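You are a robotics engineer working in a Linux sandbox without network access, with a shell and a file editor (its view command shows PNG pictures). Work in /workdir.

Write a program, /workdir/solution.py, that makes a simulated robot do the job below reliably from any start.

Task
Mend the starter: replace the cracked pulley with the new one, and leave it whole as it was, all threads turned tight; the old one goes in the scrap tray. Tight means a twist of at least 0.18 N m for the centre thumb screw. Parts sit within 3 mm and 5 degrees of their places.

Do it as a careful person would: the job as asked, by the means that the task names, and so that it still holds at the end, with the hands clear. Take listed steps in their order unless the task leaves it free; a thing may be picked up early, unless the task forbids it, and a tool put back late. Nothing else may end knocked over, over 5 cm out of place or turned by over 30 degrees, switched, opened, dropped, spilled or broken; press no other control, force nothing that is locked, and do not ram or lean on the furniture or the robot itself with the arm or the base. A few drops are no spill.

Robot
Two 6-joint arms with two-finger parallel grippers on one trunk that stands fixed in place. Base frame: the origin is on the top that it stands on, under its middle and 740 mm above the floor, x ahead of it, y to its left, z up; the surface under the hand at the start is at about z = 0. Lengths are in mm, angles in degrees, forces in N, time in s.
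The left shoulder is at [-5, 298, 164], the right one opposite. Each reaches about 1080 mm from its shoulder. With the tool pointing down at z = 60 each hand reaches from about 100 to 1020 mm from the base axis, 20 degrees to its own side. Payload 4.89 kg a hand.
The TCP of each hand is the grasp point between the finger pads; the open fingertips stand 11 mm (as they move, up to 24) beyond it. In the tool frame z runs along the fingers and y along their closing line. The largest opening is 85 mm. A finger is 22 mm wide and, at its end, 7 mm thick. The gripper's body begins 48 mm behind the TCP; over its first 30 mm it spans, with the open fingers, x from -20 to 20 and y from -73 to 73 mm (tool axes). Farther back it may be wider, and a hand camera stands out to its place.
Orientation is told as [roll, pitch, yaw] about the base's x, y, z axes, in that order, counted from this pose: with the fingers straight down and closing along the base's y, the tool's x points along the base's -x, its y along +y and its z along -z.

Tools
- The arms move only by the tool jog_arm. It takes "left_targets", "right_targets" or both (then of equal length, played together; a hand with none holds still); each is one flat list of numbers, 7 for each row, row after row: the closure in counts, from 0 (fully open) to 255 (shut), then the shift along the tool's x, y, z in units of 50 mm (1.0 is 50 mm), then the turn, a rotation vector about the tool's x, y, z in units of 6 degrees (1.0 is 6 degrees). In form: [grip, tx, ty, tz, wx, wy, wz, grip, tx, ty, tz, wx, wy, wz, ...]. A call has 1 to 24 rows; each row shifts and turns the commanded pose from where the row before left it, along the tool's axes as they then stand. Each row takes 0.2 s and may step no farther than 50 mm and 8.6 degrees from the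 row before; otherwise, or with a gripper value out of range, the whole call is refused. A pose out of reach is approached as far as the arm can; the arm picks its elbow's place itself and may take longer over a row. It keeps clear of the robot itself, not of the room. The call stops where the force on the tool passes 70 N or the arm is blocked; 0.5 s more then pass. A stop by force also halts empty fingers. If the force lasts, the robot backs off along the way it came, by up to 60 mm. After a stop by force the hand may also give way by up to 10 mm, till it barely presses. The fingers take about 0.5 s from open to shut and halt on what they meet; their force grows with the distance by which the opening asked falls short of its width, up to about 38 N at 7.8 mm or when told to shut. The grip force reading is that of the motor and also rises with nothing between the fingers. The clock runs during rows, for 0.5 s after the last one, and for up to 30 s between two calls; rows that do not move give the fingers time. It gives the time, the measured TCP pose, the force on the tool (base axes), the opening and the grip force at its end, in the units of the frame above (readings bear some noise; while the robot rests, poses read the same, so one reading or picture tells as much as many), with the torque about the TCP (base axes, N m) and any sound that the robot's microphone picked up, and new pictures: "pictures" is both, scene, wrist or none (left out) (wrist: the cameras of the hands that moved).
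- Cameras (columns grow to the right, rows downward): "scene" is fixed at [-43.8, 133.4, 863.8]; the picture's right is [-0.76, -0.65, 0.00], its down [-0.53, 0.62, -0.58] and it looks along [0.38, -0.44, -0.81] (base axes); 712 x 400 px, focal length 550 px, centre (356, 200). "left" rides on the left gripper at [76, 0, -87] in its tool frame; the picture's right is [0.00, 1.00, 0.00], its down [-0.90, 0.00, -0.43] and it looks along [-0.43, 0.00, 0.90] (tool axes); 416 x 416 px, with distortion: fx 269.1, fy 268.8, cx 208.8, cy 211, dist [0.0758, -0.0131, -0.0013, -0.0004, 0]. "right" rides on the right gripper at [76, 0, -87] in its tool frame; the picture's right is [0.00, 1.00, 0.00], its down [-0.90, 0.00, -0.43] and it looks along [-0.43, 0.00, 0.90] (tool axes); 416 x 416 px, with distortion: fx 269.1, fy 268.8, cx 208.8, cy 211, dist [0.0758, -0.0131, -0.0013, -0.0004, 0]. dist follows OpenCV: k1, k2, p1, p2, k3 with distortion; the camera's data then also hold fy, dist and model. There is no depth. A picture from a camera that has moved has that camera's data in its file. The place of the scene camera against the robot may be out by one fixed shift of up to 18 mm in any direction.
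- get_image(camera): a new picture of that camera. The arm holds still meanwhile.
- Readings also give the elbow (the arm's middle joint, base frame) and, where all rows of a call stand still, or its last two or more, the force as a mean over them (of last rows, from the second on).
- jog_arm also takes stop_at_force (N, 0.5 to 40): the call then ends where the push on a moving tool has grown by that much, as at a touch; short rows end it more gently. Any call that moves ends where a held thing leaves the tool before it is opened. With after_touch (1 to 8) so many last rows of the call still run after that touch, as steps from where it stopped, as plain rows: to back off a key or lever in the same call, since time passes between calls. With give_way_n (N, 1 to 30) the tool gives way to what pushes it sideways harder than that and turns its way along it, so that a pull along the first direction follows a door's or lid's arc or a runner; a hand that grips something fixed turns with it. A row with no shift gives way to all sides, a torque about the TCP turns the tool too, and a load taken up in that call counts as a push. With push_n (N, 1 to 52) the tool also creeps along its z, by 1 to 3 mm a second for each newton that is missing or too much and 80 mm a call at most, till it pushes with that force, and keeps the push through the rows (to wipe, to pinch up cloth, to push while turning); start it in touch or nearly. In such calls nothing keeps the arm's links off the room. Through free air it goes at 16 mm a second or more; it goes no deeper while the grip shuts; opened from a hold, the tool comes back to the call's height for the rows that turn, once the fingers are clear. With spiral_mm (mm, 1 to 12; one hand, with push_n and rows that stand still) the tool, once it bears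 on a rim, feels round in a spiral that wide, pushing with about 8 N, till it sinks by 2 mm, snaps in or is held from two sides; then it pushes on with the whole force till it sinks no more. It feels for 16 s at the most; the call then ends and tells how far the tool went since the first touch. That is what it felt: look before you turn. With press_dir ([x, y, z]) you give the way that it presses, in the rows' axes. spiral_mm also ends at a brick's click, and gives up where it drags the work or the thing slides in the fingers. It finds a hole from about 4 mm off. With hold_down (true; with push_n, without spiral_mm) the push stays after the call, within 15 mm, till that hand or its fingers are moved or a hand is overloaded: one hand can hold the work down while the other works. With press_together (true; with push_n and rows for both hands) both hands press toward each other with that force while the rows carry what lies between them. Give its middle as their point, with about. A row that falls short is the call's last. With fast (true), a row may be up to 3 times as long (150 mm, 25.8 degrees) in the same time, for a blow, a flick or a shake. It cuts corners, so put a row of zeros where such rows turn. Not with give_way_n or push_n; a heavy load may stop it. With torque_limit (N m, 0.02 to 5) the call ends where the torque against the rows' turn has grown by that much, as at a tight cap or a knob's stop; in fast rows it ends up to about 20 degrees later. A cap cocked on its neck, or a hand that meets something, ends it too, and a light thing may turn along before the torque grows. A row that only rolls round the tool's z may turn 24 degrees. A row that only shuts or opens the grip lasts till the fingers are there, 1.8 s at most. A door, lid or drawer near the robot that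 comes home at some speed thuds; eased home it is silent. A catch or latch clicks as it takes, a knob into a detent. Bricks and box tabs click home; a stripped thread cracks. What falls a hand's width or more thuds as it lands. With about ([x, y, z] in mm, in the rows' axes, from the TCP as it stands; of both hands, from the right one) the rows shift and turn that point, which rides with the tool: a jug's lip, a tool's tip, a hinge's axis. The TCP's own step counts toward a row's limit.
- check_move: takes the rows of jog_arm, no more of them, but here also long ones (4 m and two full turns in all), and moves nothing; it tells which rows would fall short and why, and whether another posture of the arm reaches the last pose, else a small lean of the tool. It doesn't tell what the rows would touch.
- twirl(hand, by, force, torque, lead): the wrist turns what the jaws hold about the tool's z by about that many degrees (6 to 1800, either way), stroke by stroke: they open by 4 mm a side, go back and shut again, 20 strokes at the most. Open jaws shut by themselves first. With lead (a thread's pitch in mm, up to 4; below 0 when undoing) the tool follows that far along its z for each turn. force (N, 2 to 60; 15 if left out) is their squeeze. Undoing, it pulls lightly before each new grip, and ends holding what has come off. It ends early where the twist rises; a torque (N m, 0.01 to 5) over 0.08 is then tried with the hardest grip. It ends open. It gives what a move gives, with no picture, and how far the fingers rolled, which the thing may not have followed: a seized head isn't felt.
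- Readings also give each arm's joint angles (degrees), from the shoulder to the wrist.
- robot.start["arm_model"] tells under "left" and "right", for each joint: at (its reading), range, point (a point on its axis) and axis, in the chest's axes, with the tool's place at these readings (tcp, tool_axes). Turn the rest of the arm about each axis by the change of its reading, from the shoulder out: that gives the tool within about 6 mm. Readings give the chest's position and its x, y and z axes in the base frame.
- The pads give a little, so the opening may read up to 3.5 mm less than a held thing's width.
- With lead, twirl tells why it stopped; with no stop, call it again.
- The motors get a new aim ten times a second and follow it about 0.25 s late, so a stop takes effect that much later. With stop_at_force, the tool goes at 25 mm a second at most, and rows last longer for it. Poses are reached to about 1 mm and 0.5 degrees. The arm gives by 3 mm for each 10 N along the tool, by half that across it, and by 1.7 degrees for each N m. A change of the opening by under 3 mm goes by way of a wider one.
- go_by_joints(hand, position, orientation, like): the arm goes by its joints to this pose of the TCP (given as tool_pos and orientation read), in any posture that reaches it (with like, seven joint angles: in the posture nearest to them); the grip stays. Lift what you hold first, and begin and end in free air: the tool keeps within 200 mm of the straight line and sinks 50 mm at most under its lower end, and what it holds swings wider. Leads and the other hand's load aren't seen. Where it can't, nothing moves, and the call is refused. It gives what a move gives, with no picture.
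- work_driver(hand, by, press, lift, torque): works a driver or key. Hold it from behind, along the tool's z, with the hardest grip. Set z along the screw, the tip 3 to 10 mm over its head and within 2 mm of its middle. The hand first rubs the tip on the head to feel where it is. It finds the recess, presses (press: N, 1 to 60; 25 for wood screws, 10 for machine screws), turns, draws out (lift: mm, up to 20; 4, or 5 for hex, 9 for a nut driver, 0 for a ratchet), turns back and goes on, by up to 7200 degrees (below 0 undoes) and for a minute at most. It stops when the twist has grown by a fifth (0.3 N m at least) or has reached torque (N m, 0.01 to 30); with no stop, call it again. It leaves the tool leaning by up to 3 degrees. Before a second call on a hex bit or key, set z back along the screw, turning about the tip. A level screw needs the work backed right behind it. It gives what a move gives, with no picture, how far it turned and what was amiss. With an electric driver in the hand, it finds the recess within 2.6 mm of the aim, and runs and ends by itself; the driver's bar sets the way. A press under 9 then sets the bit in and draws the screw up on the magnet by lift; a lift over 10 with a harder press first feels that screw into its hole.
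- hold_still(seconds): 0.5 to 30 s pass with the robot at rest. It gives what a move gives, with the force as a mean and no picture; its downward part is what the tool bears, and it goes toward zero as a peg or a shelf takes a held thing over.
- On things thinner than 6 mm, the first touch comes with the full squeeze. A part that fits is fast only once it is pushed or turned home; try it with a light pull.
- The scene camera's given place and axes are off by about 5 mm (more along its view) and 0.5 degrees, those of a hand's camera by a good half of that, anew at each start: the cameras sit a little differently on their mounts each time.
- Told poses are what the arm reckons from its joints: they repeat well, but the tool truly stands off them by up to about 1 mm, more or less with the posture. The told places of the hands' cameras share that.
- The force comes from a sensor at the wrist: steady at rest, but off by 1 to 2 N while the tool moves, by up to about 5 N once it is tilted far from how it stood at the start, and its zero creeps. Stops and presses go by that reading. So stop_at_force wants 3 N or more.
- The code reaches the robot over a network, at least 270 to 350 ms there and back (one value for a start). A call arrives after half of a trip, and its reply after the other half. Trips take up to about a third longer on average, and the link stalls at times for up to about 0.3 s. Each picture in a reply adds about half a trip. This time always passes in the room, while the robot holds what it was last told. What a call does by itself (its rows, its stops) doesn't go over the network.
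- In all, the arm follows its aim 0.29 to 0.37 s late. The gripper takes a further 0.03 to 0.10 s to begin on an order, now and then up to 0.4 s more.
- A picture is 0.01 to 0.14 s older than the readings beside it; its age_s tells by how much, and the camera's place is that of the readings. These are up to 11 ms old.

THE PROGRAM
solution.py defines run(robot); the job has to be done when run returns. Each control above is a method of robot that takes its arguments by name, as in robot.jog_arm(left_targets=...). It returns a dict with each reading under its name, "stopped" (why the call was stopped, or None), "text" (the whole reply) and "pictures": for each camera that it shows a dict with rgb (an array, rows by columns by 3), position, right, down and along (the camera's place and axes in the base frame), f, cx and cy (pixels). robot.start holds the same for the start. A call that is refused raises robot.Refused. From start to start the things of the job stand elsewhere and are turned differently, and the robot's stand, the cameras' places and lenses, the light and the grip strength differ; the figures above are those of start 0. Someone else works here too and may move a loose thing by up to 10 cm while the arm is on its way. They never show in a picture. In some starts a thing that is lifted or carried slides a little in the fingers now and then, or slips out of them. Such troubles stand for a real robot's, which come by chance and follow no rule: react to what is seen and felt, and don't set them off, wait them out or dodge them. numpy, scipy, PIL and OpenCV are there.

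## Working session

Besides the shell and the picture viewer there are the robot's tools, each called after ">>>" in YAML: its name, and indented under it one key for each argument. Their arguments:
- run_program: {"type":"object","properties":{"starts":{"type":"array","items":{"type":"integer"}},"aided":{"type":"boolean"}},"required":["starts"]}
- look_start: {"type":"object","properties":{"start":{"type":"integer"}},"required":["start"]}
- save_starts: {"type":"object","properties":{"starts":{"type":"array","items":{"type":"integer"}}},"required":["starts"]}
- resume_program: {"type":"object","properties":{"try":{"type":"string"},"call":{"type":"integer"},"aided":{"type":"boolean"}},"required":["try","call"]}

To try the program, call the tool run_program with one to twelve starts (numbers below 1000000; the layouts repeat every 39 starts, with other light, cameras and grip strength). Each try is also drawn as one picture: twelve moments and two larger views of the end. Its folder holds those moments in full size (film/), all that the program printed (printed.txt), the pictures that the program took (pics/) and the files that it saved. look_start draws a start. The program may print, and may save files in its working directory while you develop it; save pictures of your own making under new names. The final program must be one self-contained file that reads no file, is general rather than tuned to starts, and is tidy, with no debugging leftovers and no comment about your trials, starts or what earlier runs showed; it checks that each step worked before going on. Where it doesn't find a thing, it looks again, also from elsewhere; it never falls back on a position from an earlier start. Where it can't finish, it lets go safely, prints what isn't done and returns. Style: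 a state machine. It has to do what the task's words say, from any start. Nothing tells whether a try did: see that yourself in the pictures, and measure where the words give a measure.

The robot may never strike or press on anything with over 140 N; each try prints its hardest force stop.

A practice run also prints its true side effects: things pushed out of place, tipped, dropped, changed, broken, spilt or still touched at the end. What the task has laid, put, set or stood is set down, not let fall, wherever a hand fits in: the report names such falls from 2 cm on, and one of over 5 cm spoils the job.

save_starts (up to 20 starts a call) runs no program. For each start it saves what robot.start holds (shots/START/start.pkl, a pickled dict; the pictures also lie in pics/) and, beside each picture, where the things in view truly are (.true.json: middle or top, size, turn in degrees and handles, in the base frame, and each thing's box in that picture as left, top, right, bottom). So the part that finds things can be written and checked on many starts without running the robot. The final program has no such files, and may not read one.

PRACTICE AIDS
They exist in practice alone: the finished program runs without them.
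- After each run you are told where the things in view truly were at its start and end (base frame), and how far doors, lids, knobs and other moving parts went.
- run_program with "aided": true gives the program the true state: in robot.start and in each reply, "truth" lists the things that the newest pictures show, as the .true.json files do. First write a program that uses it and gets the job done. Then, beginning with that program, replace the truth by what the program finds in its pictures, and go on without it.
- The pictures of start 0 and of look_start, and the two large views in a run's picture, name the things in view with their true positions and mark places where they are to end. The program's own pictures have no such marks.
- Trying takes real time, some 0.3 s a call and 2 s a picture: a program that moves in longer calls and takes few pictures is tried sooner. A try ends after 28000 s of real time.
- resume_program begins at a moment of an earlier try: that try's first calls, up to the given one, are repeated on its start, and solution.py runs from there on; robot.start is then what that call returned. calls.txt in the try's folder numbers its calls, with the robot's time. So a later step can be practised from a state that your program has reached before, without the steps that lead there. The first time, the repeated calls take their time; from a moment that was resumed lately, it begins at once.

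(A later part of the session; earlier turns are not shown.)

>>> run_program:
  starts: [11,3]
  aided: true

```text
start 11: the program ran to its end; ended at 986 s after 518 calls; force stops 0; side effects: none; picture: runs/018_start11/film.png
truly, at the start (base frame, mm): recoil starter housing middle [305.0, -320.0, 24.0], turned -90.0 degrees; new pulley middle [267.0, -160.0, 16.0], turned 95.0 degrees; starter pawl middle [333.0, -327.0, 39.0], turned -90.0 degrees; starter pawl middle [297.0, -313.0, 39.0], turned 90.0 degrees; friction plate middle [315.0, -320.0, 47.0], turned -90.0 degrees; centre thumb screw middle [315.0, -320.0, 50.0], turned -90.0 degrees; cracked pulley middle [315.0, -320.0, 28.0], turned -90.0 degrees; scrap top [310.0, -540.0, 4.0], turned -90.0 degrees; leaflet middle [590.0, -343.0, 133.0], turned -95.0 degrees; scrap tray middle [310.0, -540.0, 14.0], turned -90.0 degrees; case thumb nut middle [429.0, 75.0, 8.0], turned -90.0 degrees; screw stand middle [395.0, -130.0, 10.0], turned -90.0 degrees; gear case cover middle [412.0, 227.0, 22.0], turned -90.0 degrees
truly, at the end (base frame, mm): recoil starter housing middle [303.0, -239.0, 24.0], turned -170.0 degrees; new pulley middle [305.0, -249.0, 28.0], turned 9.0 degrees; starter pawl middle [301.0, -267.0, 39.0], turned -171.0 degrees; starter pawl middle [310.0, -231.0, 39.0], turned 10.0 degrees; friction plate middle [306.0, -249.0, 47.0], turned -170.0 degrees; centre thumb screw middle [305.0, -249.0, 50.0], turned 104.0 degrees; cracked pulley middle [315.0, -33.0, 16.0], turned -90.0 degrees; scrap top [310.0, -540.0, 4.0], turned -90.0 degrees; screw stand middle [395.0, -130.0, 10.0], turned -90.0 degrees; leaflet middle [590.0, -343.0, 133.0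], turned -95.0 degrees; scrap tray middle [310.0, -540.0, 14.0], turned -90.0 degrees
tighten_screw: the fingers did not close on the screw
tighten_screw: the fingers did not close on the screw
tighten_screw: the fingers did not close on the screw
tighten_screw: the fingers did not close on the screw
not done

start 3: the program ran to its end; ended at 308 s after 330 calls; force stops 0; side effects: none; picture: runs/018_start3/film.png
truly, at the start (base frame, mm): recoil starter housing middle [205.0, -420.0, 24.0], turned -90.0 degrees; new pulley middle [148.0, -214.0, 16.0], turned 28.0 degrees; starter pawl middle [233.0, -427.0, 39.0], turned -90.0 degrees; friction plate middle [215.0, -420.0, 47.0], turned -90.0 degrees; centre thumb screw middle [215.0, -420.0, 50.0], turned -90.0 degrees; cracked pulley middle [215.0, -420.0, 28.0], turned -90.0 degrees; scrap top [210.0, -640.0, 4.0], turned -90.0 degrees; case thumb nut middle [329.0, -25.0, 8.0], turned -90.0 degrees; screw stand middle [295.0, -230.0, 10.0], turned -90.0 degrees; gear case cover middle [312.0, 127.0, 22.0], turned -90.0 degrees; scrap tray middle [210.0, -640.0, 14.0], turned -90.0 degrees; upper handle shell middle [223.0, -1218.0, 7.0], turned -86.0 degrees; leaflet middle [461.0, -423.0, 133.0], turned -84.0 degrees
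truly, at the end (base frame, mm): recoil starter housing middle [205.0, -420.0, 24.0], turned -89.0 degrees; new pulley middle [147.0, -214.0, 16.0], turned 28.0 degrees; friction plate middle [215.0, -419.0, 47.0], turned -89.0 degrees; centre thumb screw middle [203.0, -149.0, 16.0], turned 163.0 degrees; cracked pulley middle [215.0, -420.0, 28.0], turned -89.0 degrees; scrap top [210.0, -640.0, 4.0], turned -90.0 degrees; screw stand middle [295.0, -230.0, 10.0], turned -90.0 degrees; leaflet middle [461.0, -423.0, 133.0], turned -84.0 degrees; case thumb nut middle [329.0, -25.0, 8.0], turned -90.0 degrees; scrap tray middle [210.0, -640.0, 14.0], turned -90.0 degrees; gear case cover middle [312.0, 127.0, 22.0], turned -90.0 degrees
calibrate_left: the pictures of the housing do not agree
stow_screw: the thumb screw does not go into its place
stow_screw: the thumb screw does not go into its place
stow_screw: the thumb screw does not go into its place
stow_screw: the thumb screw slipped out of the fingers
not done
```

```bash
cd /workdir && ls && wc -l src/* && cat src/a_head.py src/b_models.py
```

```text
build.sh
cal1.py
cal12.pkl
col.py
e1.py
e10.py
e11.py
e12.py
e13.py
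e2.py
e3.py
e4.py
e5.py
e6.py
e7.py
e8.py
e9.py
fix11.npy
lib.py
mk.sh
mosaic.py
mount11.npy
o1.py
o2.py
pics
pm.py
runs
shots
solution.py
src
start0
summ.py
t1.py
t2.py
t3.py
t4.py
t5.py
v
vis.py
   64 src/a_head.py
  120 src/b_models.py
  236 src/c_vision.py
  154 src/d_arm.py
   89 src/e_room.py
  321 src/f_skills.py
  217 src/g_job.py
   74 src/z_dev.py
 1275 total
"""Mend the recoil starter: swap the cracked pulley for the new one and close it up again.

The left arm does the work on the starter, the right arm takes the old pulley to the scrap tray.
Everything is found by fitting the parts' outlines to the pictures of the hand cameras.
Lengths are in mm, angles in degrees, forces in N.
"""
import math
import re
from dataclasses import dataclass
from itertools import islice

import cv2
import numpy as np
from scipy.ndimage import gaussian_filter1d
from scipy.spatial.transform import Rotation


class Trouble(Exception):
    """A step has not worked and cannot be put right where it happened."""


# ---------------------------------------------------------------- geometry

def pose(position=(0, 0, 0), yaw=0.0):
    """The 4 x 4 pose of something upright."""
    out = np.eye(4)
    out[:3, :3] = Rotation.from_euler('z', yaw, degrees=True).as_matrix()
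    out[:3, 3] = position
    return out


def nudged(frame, change):
    """A pose shifted along, and turned about, its own axes."""
    step = np.eye(4)
    step[:3, :3] = Rotation.from_rotvec(np.radians(change[3:6])).as_matrix()
    step[:3, 3] = change[:3]
    return frame @ step


def carried_by(frame, points):
    return np.asarray(points, float) @ frame[:3, :3].T + frame[:3, 3]


def yaw_of(frame):
    return math.degrees(math.atan2(frame[1, 0] - frame[0, 1], frame[0, 0] + frame[1, 1]))


def tilt_of(frame):
    return math.degrees(math.acos(min(1.0, frame[2, 2])))


def wrapped(angle, period=360.0):
    return (angle + period / 2) % period - period / 2


def heading(angle):
    return np.array([math.cos(math.radians(angle)), math.sin(math.radians(angle)), 0.0])


def gap(a, b):
    """The level distance between two points."""
    return math.hypot(a[0] - b[0], a[1] - b[1])


# ---------------------------------------------------------------- the parts

# Colours are measured against the bench's own colour.  An edge is known by the mix of
# red, green and blue in which the material stands out from what lies beside it.
BLUE, RED, BROWN, BRASS = (-1, 0, 1), (1, -1, 0), (1, 0, -1), (1, 0, -0.6)
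WHITE, LIGHT, DARK = (0.6, 0, 0.4), (0.4, 0.4, 0.2), (-0.4, -0.4, -0.2)

# An edge shows always, only where its wall faces the camera, or only where it faces away.
ALWAYS, FACING, AVERTED = 0, 1, -1


def edge_rows(points, normals, colour, shows):
    """One row for each sample of an edge: point, normal out of the material, colour, showing."""
    return np.hstack([points, normals, np.tile([*colour, shows], (len(points), 1))])


def arc(radius, z, colour, shows=ALWAYS, centre=(0, 0), span=(0, 360), hole=False):
    length = math.radians(span[1] - span[0]) * radius
    count = max(4, round(4.5 * math.sqrt(length * (span[1] - span[0]) / 360)))
    normals = np.array([heading(span[0] + (i + 0.5) / count * (span[1] - span[0])) for i in range(count)])
    return edge_rows(normals * radius + [centre[0], centre[1], z], -normals if hole else normals, colour, shows)


def sides(corners, z, colour, shows=ALWAYS, spacing=1.5):
    """Straight edges from corner to corner, the material being on their left."""
    rows = []
    for a, b in zip(np.array(corners[:-1], float), np.array(corners[1:], float)):
        length = np.linalg.norm(b - a)
        along = (b - a) / length
        steps = np.linspace(0.6 * spacing, length - 0.6 * spacing, max(2, round(length / spacing)))
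        points = np.column_stack([a + steps[:, None] * along, np.full(len(steps), z)])
        rows.append(edge_rows(points, np.tile([along[1], -along[0], 0], (len(steps), 1)), colour, shows))
    return np.vstack(rows)


def box(x, y):
    return [(x, y), (-x, y), (-x, -y), (x, -y), (x, y)]


@dataclass
class Grip:
    point: tuple        # where the TCP goes, in the part's frame
    turns: tuple        # the hand's possible yaws against the part
    width: float
    opening: float      # before and after
    squeeze: float      # the opening asked while holding


@dataclass(eq=False)
class Part:
    """A thing of the job.  Its frame is at its foot, on its axis (a pawl's: on its hole)."""
    name: str
    edges: np.ndarray
    hue: str            # its colour class
    patch: tuple        # height, radius on which the hue is found, radius on which it is not
    period: float       # the turn after which it looks the same; 0 if round
    radius: float
    height: float
    grip: Grip = None


def housing_edges():
    """The rim and the three lugs; the shaft's wings lie along x."""
    rows = []
    for angle in (-90, 30, 150):
        lug = 68.05 * heading(angle)
        rows += [arc(58.1, 22, BLUE, AVERTED, span=(angle + 12, angle + 108)),
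                 arc(8.1, 22, BLUE, AVERTED, lug, (angle - 110, angle + 110)),
                 arc(2.55, 22, BLUE, ALWAYS, lug, hole=True)]
    return np.vstack(rows)


def pulley_edges(colour):
    """The flange, and the bore with its slot along x."""
    rows = [arc(48, 13.1, colour, AVERTED, span=(a, a + 90)) for a in (0, 90, 180, 270)]
    for s in (1, -1):
        slot = s * np.array([(7.4, 3.05), (12.55, 3.05), (12.55, -3.05), (7.4, -3.05)])
        rows += [sides(slot, 22, LIGHT, spacing=1.0), arc(7.5, 22, LIGHT, span=(s * 90 - 55, s * 90 + 55), hole=True)]
    return np.vstack(rows)


def pawl_edges():
    outline = [(0, -6.15), (8.05, -5.63), (17.15, -8.92), (20, -5.9), (13.05, 2.57), (1.18, 5.85)]
    return np.vstack([sides(outline, 10, RED, AVERTED), arc(6, 10, RED, AVERTED, span=(80, 270)),
                      arc(2.8, 10.3, RED, hole=True)])


def plate_edges():
    return np.vstack([arc(25, 14, BRASS, AVERTED, span=(0, 180)), arc(25, 14, BRASS, AVERTED, span=(180, 360)),
                      arc(3.3, 7, LIGHT, hole=True)])


def screw_edges():
    return np.vstack([arc(12.4, z, DARK, shows, span=(a, a + 90))
                      for z, shows in ((31, AVERTED), (12, FACING)) for a in (0, 90, 180, 270)])


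def stand_edges():
    return np.vstack([sides(box(30, 22), 20, BROWN, AVERTED, 4), arc(3.4, 20, LIGHT, hole=True)])


ANY_WAY = tuple(range(-180, 180, 15))
HUB_GRIP = Grip((0, 0, 35), ANY_WAY, 57, 72, 49)

HOUSING = Part('housing', housing_edges(), 'blue', (22, 56, 85), 120, 76, 42)
NEW_PULLEY = Part('new pulley', pulley_edges(WHITE), 'white', (13, 40, 62), 180, 48, 32, HUB_GRIP)
OLD_PULLEY = Part('cracked pulley', pulley_edges(BROWN), 'brown', (13, 40, 62), 180, 48, 32, HUB_GRIP)
PAWL = Part('pawl', pawl_edges(), 'red', (8, 3, 19), 360, 21, 10, Grip((7.0, -2.0, 26.5), (-106, 74), 26.5, 38, 21.5))
PLATE = Part('friction plate', plate_edges(), 'brass', (12, 19, 36), 0, 25, 14, Grip((0, 0, 26.5), ANY_WAY, 50, 64, 43))
SCREW = Part('thumb screw', screw_edges(), 'black', (25, 7, 24), 0, 13, 31, Grip((0, 0, 46.5), ANY_WAY, 26, 36, 19))
STAND = Part('screw stand', stand_edges(), 'brown', (20, 15, 50), 180, 38, 20)
TRAY = Part('scrap tray', sides(box(75, 75), 28, RED, AVERTED, 8), 'red', (16, 62, 120), 90, 106, 28)

MAT_TOP = 3.0
PULLEY_SEAT, PLATE_SEAT = 9.0, 37.0     # heights over the housing's foot
SCREW_HOME, THREAD_START = 32.0, 38.0
THREAD_PITCH = 1.0
PINS = (pose((0, 19, 22), 0), pose((0, -19, 22), 180))      # where the pawls sit on a pulley
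```

```bash
cd /workdir && cat src/c_vision.py
```

```text
# ---------------------------------------------------------------- seeing

def fingertip_depth(width):
    """How far the fingertips stand beyond the TCP at an opening."""
    return float(np.interp(width, [0, 18, 26, 41, 55, 68, 85], [24.6, 24.8, 24.3, 22.9, 20.4, 17.2, 11.3]))


def bench_colour(rgb):
    """The middle colour of a picture's green pixels."""
    rgb = rgb.reshape(-1, 3).astype(float)
    green = rgb[(rgb[:, 1] > 1.015 * np.maximum(rgb[:, 0], rgb[:, 2])) & (rgb[:, 1] > 60)]
    green = green if len(green) > 2000 else rgb
    return np.median(green / (green[:, 1:2] + 1), axis=0) * np.median(green[:, 1])


def camera_frame(picture):
    frame = pose(picture['position'])
    u, _, vt = np.linalg.svd(np.array([picture['right'], picture['down'], picture['along']]).T)
    frame[:3, :3] = u @ vt
    return frame


class View:
    """A picture of a hand camera, with the hand as it stood.

    `mount` is the correction of the camera's told place, `held` the part in the fingers and its pose.
    """

    def __init__(self, picture, bench, mount, hand, width, held=None):
        self.lens = (picture['f'], picture.get('fy', picture['f']), picture['cx'], picture['cy'])
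        self.dist = picture.get('dist', np.zeros(5))
        self.image = ((picture['rgb'] + 3.0) / bench).astype(np.float32)
        self.told = camera_frame(picture)
        self.camera = nudged(self.told, mount)
        self.hand, self.width, self.held = hand, width, held

    def project(self, points, camera=None):
        camera = self.camera if camera is None else camera
        local = (points - camera[:3, 3]) @ camera[:3, :3]
        depth = np.maximum(local[..., 2], 1.0)
        x, y = np.clip(local[..., 0] / depth, -1.5, 1.5), np.clip(local[..., 1] / depth, -1.5, 1.5)
        k1, k2, p1, p2, k3 = self.dist
        r2 = x * x + y * y
        gain = 1 + r2 * (k1 + r2 * (k2 + r2 * k3))
        fx, fy, cx, cy = self.lens
        return np.stack([fx * (x * gain + 2 * p1 * x * y + p2 * (r2 + 2 * x * x)) + cx,
                         fy * (y * gain + p1 * (r2 + 2 * y * y) + 2 * p2 * x * y) + cy], axis=-1)

    def sample(self, pixels, image=None):
        """The picture's values at an array (rows x columns x 2) of pixel positions."""
        return cv2.remap(self.image if image is None else image, pixels.astype(np.float32), None,
                         cv2.INTER_LINEAR, borderMode=cv2.BORDER_REPLICATE)

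    def sees(self, points, past_load=True):
        """Which points lie in the picture, hidden neither by the gripper nor by what it holds."""
        pixels = self.project(points)
        rows, columns = self.image.shape[:2]
        clear = ((pixels > 2) & (pixels < [columns - 3, rows - 3])).all(axis=-1)
        to_hand = np.linalg.inv(self.hand)
        eye, local = carried_by(to_hand, self.camera[:3, 3]), carried_by(to_hand, points)
        tip = -fingertip_depth(self.width) - 1.5
        for x in (-20, -12, 0, 12):
            share = (x - eye[0]) / np.maximum(local[..., 0] - eye[0], 1e-6)
            y, z = np.abs(eye[1] + share * (local[..., 1] - eye[1])), eye[2] + share * (local[..., 2] - eye[2])
            finger = (z > (tip if x > -20 else tip + 36)) & (y > self.width / 2 - 2.5) & (y < self.width / 2 + 11 + 0.8 * (z - tip - 8).clip(0))
            clear &= ~((share < 1) & (finger | (z > 36)))
        if self.held is not None and past_load:
            part, frame = self.held
            middle = carried_by(frame, [7, -2, 0] if part is PAWL else [0, 0, 0])
            reach = 15 if part is PAWL else part.radius + 2
            for z in (middle[2], middle[2] + 0.4 * part.height, middle[2] + min(part.height, 0.5 * part.radius + 12)):
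                share = (z - self.camera[2, 3]) / (points[..., 2] - self.camera[2, 3])
                crossing = self.camera[:2, 3] + share[..., None] * (points[..., :2] - self.camera[:2, 3])
                clear &= (share > 1) | (np.linalg.norm(crossing - middle[:2], axis=-1) > reach)
        return clear

    def hue(self, name):
        """A picture of how surely each pixel is of a colour class, from 0 to 1."""
        red, green, blue = np.moveaxis(np.log(cv2.GaussianBlur(self.image, (0, 0), 0.8)), -1, 0)
        u, v = red - green, blue - green
        margins = {
            'bench': lambda: np.minimum(0.5 + (0.1 - np.hypot(u, v)) / 0.06, (green + 1.0) / 0.3),
            'blue': lambda: (v - u - 0.2) / 0.3,
            'red': lambda: (u + 0.3 * v - 0.6) / 0.3,
            'brown': lambda: np.minimum((u - v - 0.25) / 0.2, (0.85 - u) / 0.2),
            'brass': lambda: np.minimum(np.maximum((u - v - 0.2) / 0.2, (green - 0.3) / 0.1), (0.6 - u) / 0.2),
            'white': lambda: np.minimum(np.minimum((u + v - 0.06) / 0.1, (0.35 - np.abs(u - v)) / 0.1), (green + 0.45) / 0.3),
            'black': lambda: (-0.45 - np.maximum(red, blue)) / 0.25,
        }
        return margins[name]().clip(0, 1)

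    def plan(self, name, grid, z):
        """A colour class laid out on a level grid of points, and where that grid is seen."""
        points = np.dstack([grid, np.full(grid.shape[:2], float(z))])
        seen = self.sees(points)
        return self.sample(self.project(points), self.hue(name)) * seen, seen

    def showing(self, part, frame):
        """The rows of a part's edges that should show, were it at that pose."""
        points = carried_by(frame, part.edges[:, :3])
        facing = ((self.camera[:3, 3] - points) * (part.edges[:, 3:6] @ frame[:3, :3].T)).sum(axis=1)
        in_hand = self.held is not None and self.held[0] is part and gap(self.held[1][:3, 3], frame[:3, 3]) < 25 \
            and abs(self.held[1][2, 3] - frame[2, 3]) < 15
        return part.edges[(facing * part.edges[:, 9] >= 0) & self.sees(points, not in_hand)]

    def edges_near(self, rows, frame, reach):
        """For each edge sample: the nearby pixel where the picture has such an edge, its normal, its strength."""
        points, normals = carried_by(frame, rows[:, :3]), rows[:, 3:6] @ frame[:3, :3].T
        pixels = self.project(points)
        along = self.project(points + 0.1 * np.cross(frame[:3, 2], normals)) - pixels
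        across = along[:, ::-1] * [1, -1] / np.linalg.norm(along, axis=1, keepdims=True)
        across *= np.sign(((self.project(points + 0.1 * normals) - pixels) * across).sum(axis=1, keepdims=True))
        offsets = np.arange(-reach - 2, reach + 2.01, 0.25)
        profile = (self.sample(pixels[:, None] + offsets[:, None] * across[:, None]) * rows[:, None, 6:9]).sum(axis=2)
        slope = -4 * gaussian_filter1d(profile, 2.5, axis=1, order=1)
        before, at, after = slope[:, 7:-9], slope[:, 8:-8], slope[:, 9:-7]
        peaks = at * (at >= before) * (at > after)
        best = (np.arange(len(rows)), (peaks * np.exp(-0.7 * (offsets[8:-8] / reach) ** 2)).argmax(axis=1))
        curve = np.minimum(before[best] - 2 * at[best] + after[best], -1e-9)
        found = offsets[8:-8][best[1]] + 0.25 * np.clip(0.5 * (before[best] - after[best]) / curve, -1, 1)
        return pixels + found[:, None] * across, across, peaks[best]


@dataclass
class Fit:
    frame: np.ndarray
    quality: float      # the share of the showing edge samples that are met in the pictures
    cover: float        # the share of all edge samples that show, in the best picture
    mount: np.ndarray


ON_A_SURFACE = (30, 30, 0.2, 0, 0, 30)
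AT_ANY_HEIGHT = (30, 30, 5, 0, 0, 30)
EDGE_STRENGTH = 0.035


def refine(views, part, frame, freedom=ON_A_SURFACE, axes=None, mount_freedom=(0,) * 6, reaches=(4, 3, 2, 2), seeds=None):
    """Least-squares fit of a part's edges to pictures.

    `freedom` is how far each of the six coordinates may be off, in the frame `axes`; `mount_freedom` is the same for
    the camera.
    """
    axes = frame if axes is None else axes
    rest = np.linalg.inv(axes) @ frame
    spread = np.array([*freedom, *mount_freedom], float)
    spread[5] *= part.period > 0
    free = np.flatnonzero(spread)
    state = np.zeros(12)
    cameras = [view.camera for view in views]

    def misses(values):
        at = nudged(axes, values[:6]) @ rest
        return np.concatenate([((view.project(carried_by(at, rows[:, :3]), nudged(camera, values[6:])) - pixels) * across).sum(axis=1)
                               for view, camera, rows, pixels, across, _ in matches])

    for reach in reaches:
        matches = []
        for view, camera, frame in zip(views, cameras, seeds or [nudged(axes, state[:6]) @ rest] * len(views)):
            view.camera = nudged(camera, state[6:])
            rows = view.showing(part, frame)
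            if len(rows):
                matches.append((view, camera, rows, *view.edges_near(rows, frame, reach)))
            view.camera = camera
        seeds = None
        if not matches:
            return Fit(frame, 0.0, 0.0, state[6:])
        strength = np.concatenate([match[5] for match in matches])
        for _ in range(3):
            miss = misses(state)
            slopes = np.column_stack([(misses(state + 0.01 * np.eye(12)[i]) - miss) / 0.01 for i in free])
            weight = (strength / EDGE_STRENGTH - 0.5).clip(0, 1) / (1 + (miss / max(0.2 * reach, 1.5 * np.median(np.abs(miss)))) ** 2) / 0.5 ** 2
            normal = slopes.T @ (weight[:, None] * slopes) + np.diag(spread[free] ** -2)
            state[free] -= np.linalg.solve(normal, slopes.T @ (weight * miss) + state[free] / spread[free] ** 2)
    met = (np.abs(misses(state)) < 0.9) & (strength > EDGE_STRENGTH)
    cover = max(len(match[2]) for match in matches) / len(part.edges)
    refine.last = (matches, misses(state), strength)
    return Fit(nudged(axes, state[:6]) @ rest, float(met.mean()), cover, state[6:])


def search(view, part, frame, shift, turn, step, turn_step):
    """The pose near `frame` at which the part's edges have the most contrast, by trying all on a grid."""
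    image = cv2.GaussianBlur(view.image, (0, 0), max(0.5, 0.4 * step * view.lens[0] / np.linalg.norm(view.camera[:3, 3] - frame[:3, 3])))
    offsets = np.arange(-round(shift / step), round(shift / step) + 1) * step
    shifts = np.array([(x, y, 0) for x in offsets for y in offsets])
    turns = np.arange(-round(turn / turn_step), round(turn / turn_step) + 1) * turn_step if part.period else [0]
    best, best_score = frame, -np.inf
    for angle in turns:
        turned = nudged(frame, [0, 0, 0, 0, 0, angle])
        rows = view.showing(part, turned)
        if len(rows) == 0:
            continue
        inside, outside = (view.sample(view.project(carried_by(turned, rows[:, :3] + side * rows[:, 3:6]) + shifts[:, None]), image)
                           for side in (-max(step, 1.0), max(step, 1.0)))
        score = ((inside - outside) * rows[:, 6:9]).sum(axis=2).clip(-0.1, 0.3).sum(axis=1) / (len(rows) + 5)
        if score.max() > best_score:
            best, best_score = pose(shifts[score.argmax()]) @ turned, score.max()
    return best


def level_grid(centre, half, step):
    offsets = np.arange(-half, half + step / 2, step)
    return np.dstack(np.meshgrid(centre[0] + offsets, centre[1] + offsets, indexing='ij'))


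def candidates(view, part, centre, half, z):
    """Places within `half` of a centre where a patch of the part's colour and size lies, the likeliest first."""
    height, inner, outer = part.patch
    step = min(3.0, inner / 2)
    grid = level_grid(centre, half + outer, step)
    hue, seen = view.plan(part.hue, grid, z + height)
    distance = np.linalg.norm(level_grid((0, 0), step * math.ceil(outer / step + 1), step), axis=2)

    def ring_mean(radius, least):
        ring = (np.abs(distance - radius) < step).astype(np.float32)
        total, count = (cv2.filter2D(a.astype(np.float32), -1, ring, borderType=cv2.BORDER_CONSTANT) for a in (hue, seen))
        return total / np.maximum(count, least * ring.sum())

    score = cv2.GaussianBlur(ring_mean(inner, 0.7) - ring_mean(outer, 0.3), (0, 0), 0.3 * (outer - inner) / step / 2)
    peaks = np.argwhere((score == cv2.dilate(score, np.ones((9, 9)))) & (score > 0.2))
    return [grid[i, j] for i, j in sorted(peaks, key=lambda ij: -score[ij[0], ij[1]])[:4]]


def match(view, part, frame, shift, turn, freedom=ON_A_SURFACE):
    """Fit a part that lies within a shift and a turn of a pose."""
    if shift > 3:
        frame = search(view, part, frame, shift, turn, 2.0, min(12.0, 180 / part.radius))
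        turn = turn if part.period == 180 else min(turn, 12)
    return refine([view], part, search(view, part, frame, 2.4, turn, 0.8, min(6.0, 120 / part.radius)), freedom)


def discover(view, part, centre, half, z, freedom=ON_A_SURFACE):
    """All fits of a part that stands at height z within `half` of a centre, the best first."""
    fits = [match(view, part, pose([x, y, z]), 10, part.period / 2, freedom) for x, y in candidates(view, part, centre, half, z)]
    return sorted(fits, key=lambda fit: -fit.quality * min(1.0, fit.cover / 0.5))
```

```bash
cd /workdir && cat src/d_arm.py src/e_room.py
```

```text
# ---------------------------------------------------------------- the arms

# The hand's frame is at the TCP, with z up while the fingers point down and the camera toward -x.
# A stance is that frame as [x, y, z, lean about x, lean about y, yaw], the yaw counted through whole turns.
TOOL_AXES = np.diag([-1.0, 1.0, -1.0])
FULL_OPENING = 85.2
WRIST_RANGE = 166.0
WRIST_OFFSET = 134.0    # of the wrist from the upright plane in which the arm bends
GIVE = 0.3          # mm for each newton along the tool


def stance(position, yaw):
    return np.array([*position, 0, 0, yaw], float)


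def frame_of(st):
    return nudged(pose(st[:3], st[5]), [0, 0, 0, st[3], st[4], 0])


def stance_of(frame, near_yaw):
    yaw = near_yaw + wrapped(yaw_of(frame) - near_yaw)
    lean = np.degrees(Rotation.from_matrix(pose(yaw=yaw)[:3, :3].T @ frame[:3, :3]).as_rotvec())
    return np.array([*frame[:3, 3], lean[0], lean[1], yaw])


def raised(st, height):
    return st + [0, 0, height, 0, 0, 0]


def turned(st, angle):
    return st + [0, 0, 0, 0, 0, angle]


class Arm:
    """One arm with its gripper and camera.  Rows are relative, so it keeps track of the commanded stance, `aim`."""

    def __init__(self, robot, side):
        self.robot, self.side = robot, side
        model = robot.start['arm_model'][side]
        self.base = np.array(model['point'][0]) + robot.start['chest position']
        self.wrist_sense = math.copysign(1, model['axis'][-1][2])
        self.read(robot.start)
        self.aim, self.landings, self.waiting = self.at.copy(), 1, []
        self.opening, self.load = FULL_OPENING, None
        self.bench, self.mount, self.calibrated = None, np.zeros(6), False
        self.camera_to_hand = np.linalg.inv(camera_frame(robot.start['pictures'][side])) @ self.frame

    def read(self, reply):
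        self.frame = pose(reply[f'{self.side}_tool_pos'])
        self.frame[:3, :3] = Rotation.from_euler('xyz', reply[f'{self.side}_orientation'], degrees=True).as_matrix()
        wrist = reply[f'{self.side}_joint angles'][-1]
        self.at = stance_of(self.frame, self.wrist_sense * wrist + self.bearing(self.frame[:3, 3]))
        self.force = np.array(reply[f'{self.side}_contact_force'], float)
        self.twist = float(reply[f'{self.side}_moment'][2])
        self.width = float(reply[f'{self.side}_width'])

    def bearing(self, point):
        return math.degrees(math.atan2(point[1] - self.base[1], point[0] - self.base[0]))

    def wrist_at(self, st):
        """About what the last joint would read at a stance."""
        return self.wrist_sense * (st[5] - self.bearing(st)) - math.degrees(math.asin(min(1.0, WRIST_OFFSET / gap(st, self.base))))

    def ways(self, frame):
        """The stances that give a frame, within the wrist's range."""
        nearest = stance_of(frame, self.at[5])
        return [st for st in (turned(nearest, a) for a in (-360, 0, 360)) if abs(self.wrist_at(st)) < WRIST_RANGE]

    def row(self, shift=(0, 0, 0), turn=(0, 0, 0)):
        return [round(255 * (1 - self.opening / FULL_OPENING)), *(TOOL_AXES @ shift / 50), *(TOOL_AXES @ turn / 6)]

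    def rows(self, path, step, turn_step):
        """The rows that lead from the aim through a list of stances, leg by leg."""
        legs = []
        for here, there in zip([self.aim, *path], path):
            count = math.ceil(max(np.linalg.norm((there - here)[:3]) / step, np.linalg.norm((there - here)[3:]) / turn_step))
            frames = [frame_of(here + (there - here) * i / max(count, 1)) for i in range(count + 1)]
            changes = [np.linalg.inv(a) @ b for a, b in zip(frames, frames[1:])]
            legs.append([self.row(c[:3, 3], np.degrees(Rotation.from_matrix(c[:3, :3]).as_rotvec())) for c in changes])
        return legs

    def reaches(self, path):
        """How many stances of a path the arm would get through."""
        step = 40.0
        while sum(map(len, legs := self.rows(path, step, min(step / 3, 100)))) > 24:
            step *= 1.3
        flat = [float(value) for leg in legs for row in leg for value in row]
        if not flat:
            return len(path)
        short = re.search(r'fall short: row (\d+)', self.robot.check_move(**{f'{self.side}_targets': flat})['text'])
        return int(np.searchsorted(np.cumsum([len(leg) for leg in legs]), int(short[1]))) if short else len(path)

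    def play(self, rows, end, later=False, **options):
        """Send rows that end at a stance, or keep them for the next call.  Returns whether they ran to their end."""
        self.waiting += rows
        self.aim = end.copy()
        whole = True
        while self.waiting and not later:
            rows, self.waiting = self.waiting[:24], self.waiting[24:]
            reply = self.robot.jog_arm(**{f'{self.side}_targets': [float(value) for row in rows for value in row]},
                                       pictures='none', **options)
            self.read(reply)
            if reply['stopped'] or 'out of reach' in reply['text']:
                whole, self.waiting, self.aim, self.landings = False, [], self.at.copy(), 1
        if self.load is not None and self.width < self.load.part.grip.width - 4:
            raise Dropped(self)
        return whole

    def move(self, *path, step=48.0, later=False, **options):
        """Go through stances.  Each free landing also tells a little about where the aim truly is."""
        force = self.force
        whole = self.play(sum(self.rows(path, step, 8.4), []) + [self.row()] * (not later), path[-1], later, **options)
        if whole and not later and np.linalg.norm(self.force - force) < 2:
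            self.landings += 1
            self.aim += (self.at - self.aim) / min(self.landings, 4)
        return whole

    def roll(self, angle, row_angle=23.0, before=0, after=0, **options):
        """Turn about the tool's own axis, with rows at rest before and after."""
        count = math.ceil(abs(angle) / row_angle)
        rows = [self.row()] * before + [self.row(turn=(0, 0, angle / max(count, 1)))] * count + [self.row()] * after
        whole = self.play(rows, stance_of(nudged(frame_of(self.aim), [0, 0, 0, 0, 0, angle]), self.aim[5] + angle), **options)
        if 'push_n' in options:
            self.aim[2] = self.at[2] - GIVE * options['push_n']
        return whole

    def rest(self):
        """Stand still for steady readings."""
        self.play([self.row()] * 3, self.aim)

    def open_to(self, opening, later=False):
        self.opening = opening
        self.play([self.row()], self.aim, later)

    def look(self):
        picture = self.robot.get_image(camera=self.side)['pictures'][self.side]
        self.frame = camera_frame(picture) @ self.camera_to_hand
        self.at = stance_of(self.frame, self.at[5])
        if self.bench is None:
            self.bench = bench_colour(picture['rgb'])
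        held = None if self.load is None else (self.load.part, self.load.frame)
        return View(picture, self.bench, self.mount, self.frame, self.width, held)


class Dropped(Trouble):
    """The thing has left the fingers."""

    def __init__(self, arm):
        super().__init__(f'the {arm.load.part.name} slipped out of the fingers')
        self.thing = arm.load
        self.thing.put(self.thing.frame)
        arm.load = None


# ---------------------------------------------------------------- the workplace

class Thing:
    """A part and where it is: in the base frame, or against the thing or hand that bears it."""

    def __init__(self, part, offset=None, base=None):
        self.part, self.offset, self.base = part, offset, base

    @property
    def frame(self):
        return self.offset if self.base is None else self.base.frame @ self.offset

    @property
    def position(self):
        return self.frame[:3, 3]

    @property
    def in_hand(self):
        return isinstance(self.base, Arm) or isinstance(self.base, Thing) and self.base.in_hand

    def put(self, frame, base=None):
        self.offset, self.base = frame if base is None else np.linalg.inv(base.frame) @ frame, base


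@dataclass
class Seat:
    """Where a thing is to go."""
    base: Thing         # None for the bare bench
    offset: np.ndarray
    period: float       # the turn after which it fits again; 0 if any way round will do
    entry: float = 0.0  # how far above its seat it may first touch

    @property
    def frame(self):
        return self.offset if self.base is None else self.base.frame @ self.offset

    def turns(self):
        return np.arange(0, 360, self.period or 15)


class Room:
    """A map of where the bench is bare and of how high anything unknown may stand on it."""
    CELL, TALL = 5.0, 285.0

    def __init__(self):
        self.grid = level_grid((250, -250), 600, self.CELL)
        self.bare = np.zeros(self.grid.shape[:2], bool)
        self.height = np.full(self.grid.shape[:2], self.TALL, np.float32)

    def cell(self, points):
        index = np.round((np.asarray(points)[..., :2] - self.grid[0, 0]) / self.CELL).astype(int).clip(0, len(self.grid) - 1)
        return index[..., 0], index[..., 1]

    def within(self, centre, radius):
        return np.linalg.norm(self.grid - centre[:2], axis=2) < radius

    def add(self, view, things):
        """A line of sight that ends on the bench, the mat or a known thing runs through free air."""
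        self.bare |= view.plan('bench', self.grid, 0)[0] > 0.5
        blocked = ((view.hue('bench') < 0.3) & (view.hue('black') < 0.3)).astype(np.uint8)
        for thing in things:
            rim = np.array([(thing.part.radius + 8) * heading(a) + [0, 0, z] for a in range(0, 360, 20) for z in (0, thing.part.height)])
            cv2.fillConvexPoly(blocked, cv2.convexHull(view.project(rim + thing.position).astype(np.int32)), 0)
        for operation, size in ((cv2.MORPH_OPEN, 4), (cv2.MORPH_CLOSE, 21), (cv2.MORPH_OPEN, 21)):
            blocked = cv2.morphologyEx(blocked, operation, cv2.getStructuringElement(cv2.MORPH_ELLIPSE, (size, size)))
        for z in np.arange(0, self.TALL, 25):
            points = np.dstack([self.grid, np.full(self.height.shape, z)])
            free = view.sees(points) & (view.sample(view.project(points), blocked) == 0)
            self.height[free] = np.minimum(self.height[free], z)

    def heights(self, things=()):
        """The height map with known things on it, all grown by a margin."""
        heights = self.height.copy()
        for thing in things:
            near = self.within(thing.position, thing.part.radius)
            heights[near] = np.maximum(heights[near], thing.position[2] + thing.part.height)
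        return cv2.dilate(heights, cv2.getStructuringElement(cv2.MORPH_ELLIPSE, (5, 5)))

    def lowest(self, heights, arm, stances):
        """The least TCP height at which the hand and its load pass over the map at all these stances."""
        finger, tip = arm.width / 2 + 8, -fingertip_depth(arm.width)
        outline = [(x, s * y, z) for s in (1, -1) for x, y, z in
                   ((11, finger, tip), (-11, finger, tip), (20, 73, 35), (-20, 73, 35), (-100, 22, 62), (55, 25, 125))]
        if arm.load is not None:
            outline += [arm.load.offset[:3, 3] + r * arm.load.part.radius * heading(a) for a in range(0, 360, 45) for r in (0.4, 1)]
        points = np.array([carried_by(frame_of(st * [1, 1, 0, 1, 1, 1]), outline) for st in stances])
        return float((heights[self.cell(points)] - points[..., 2]).max())
```

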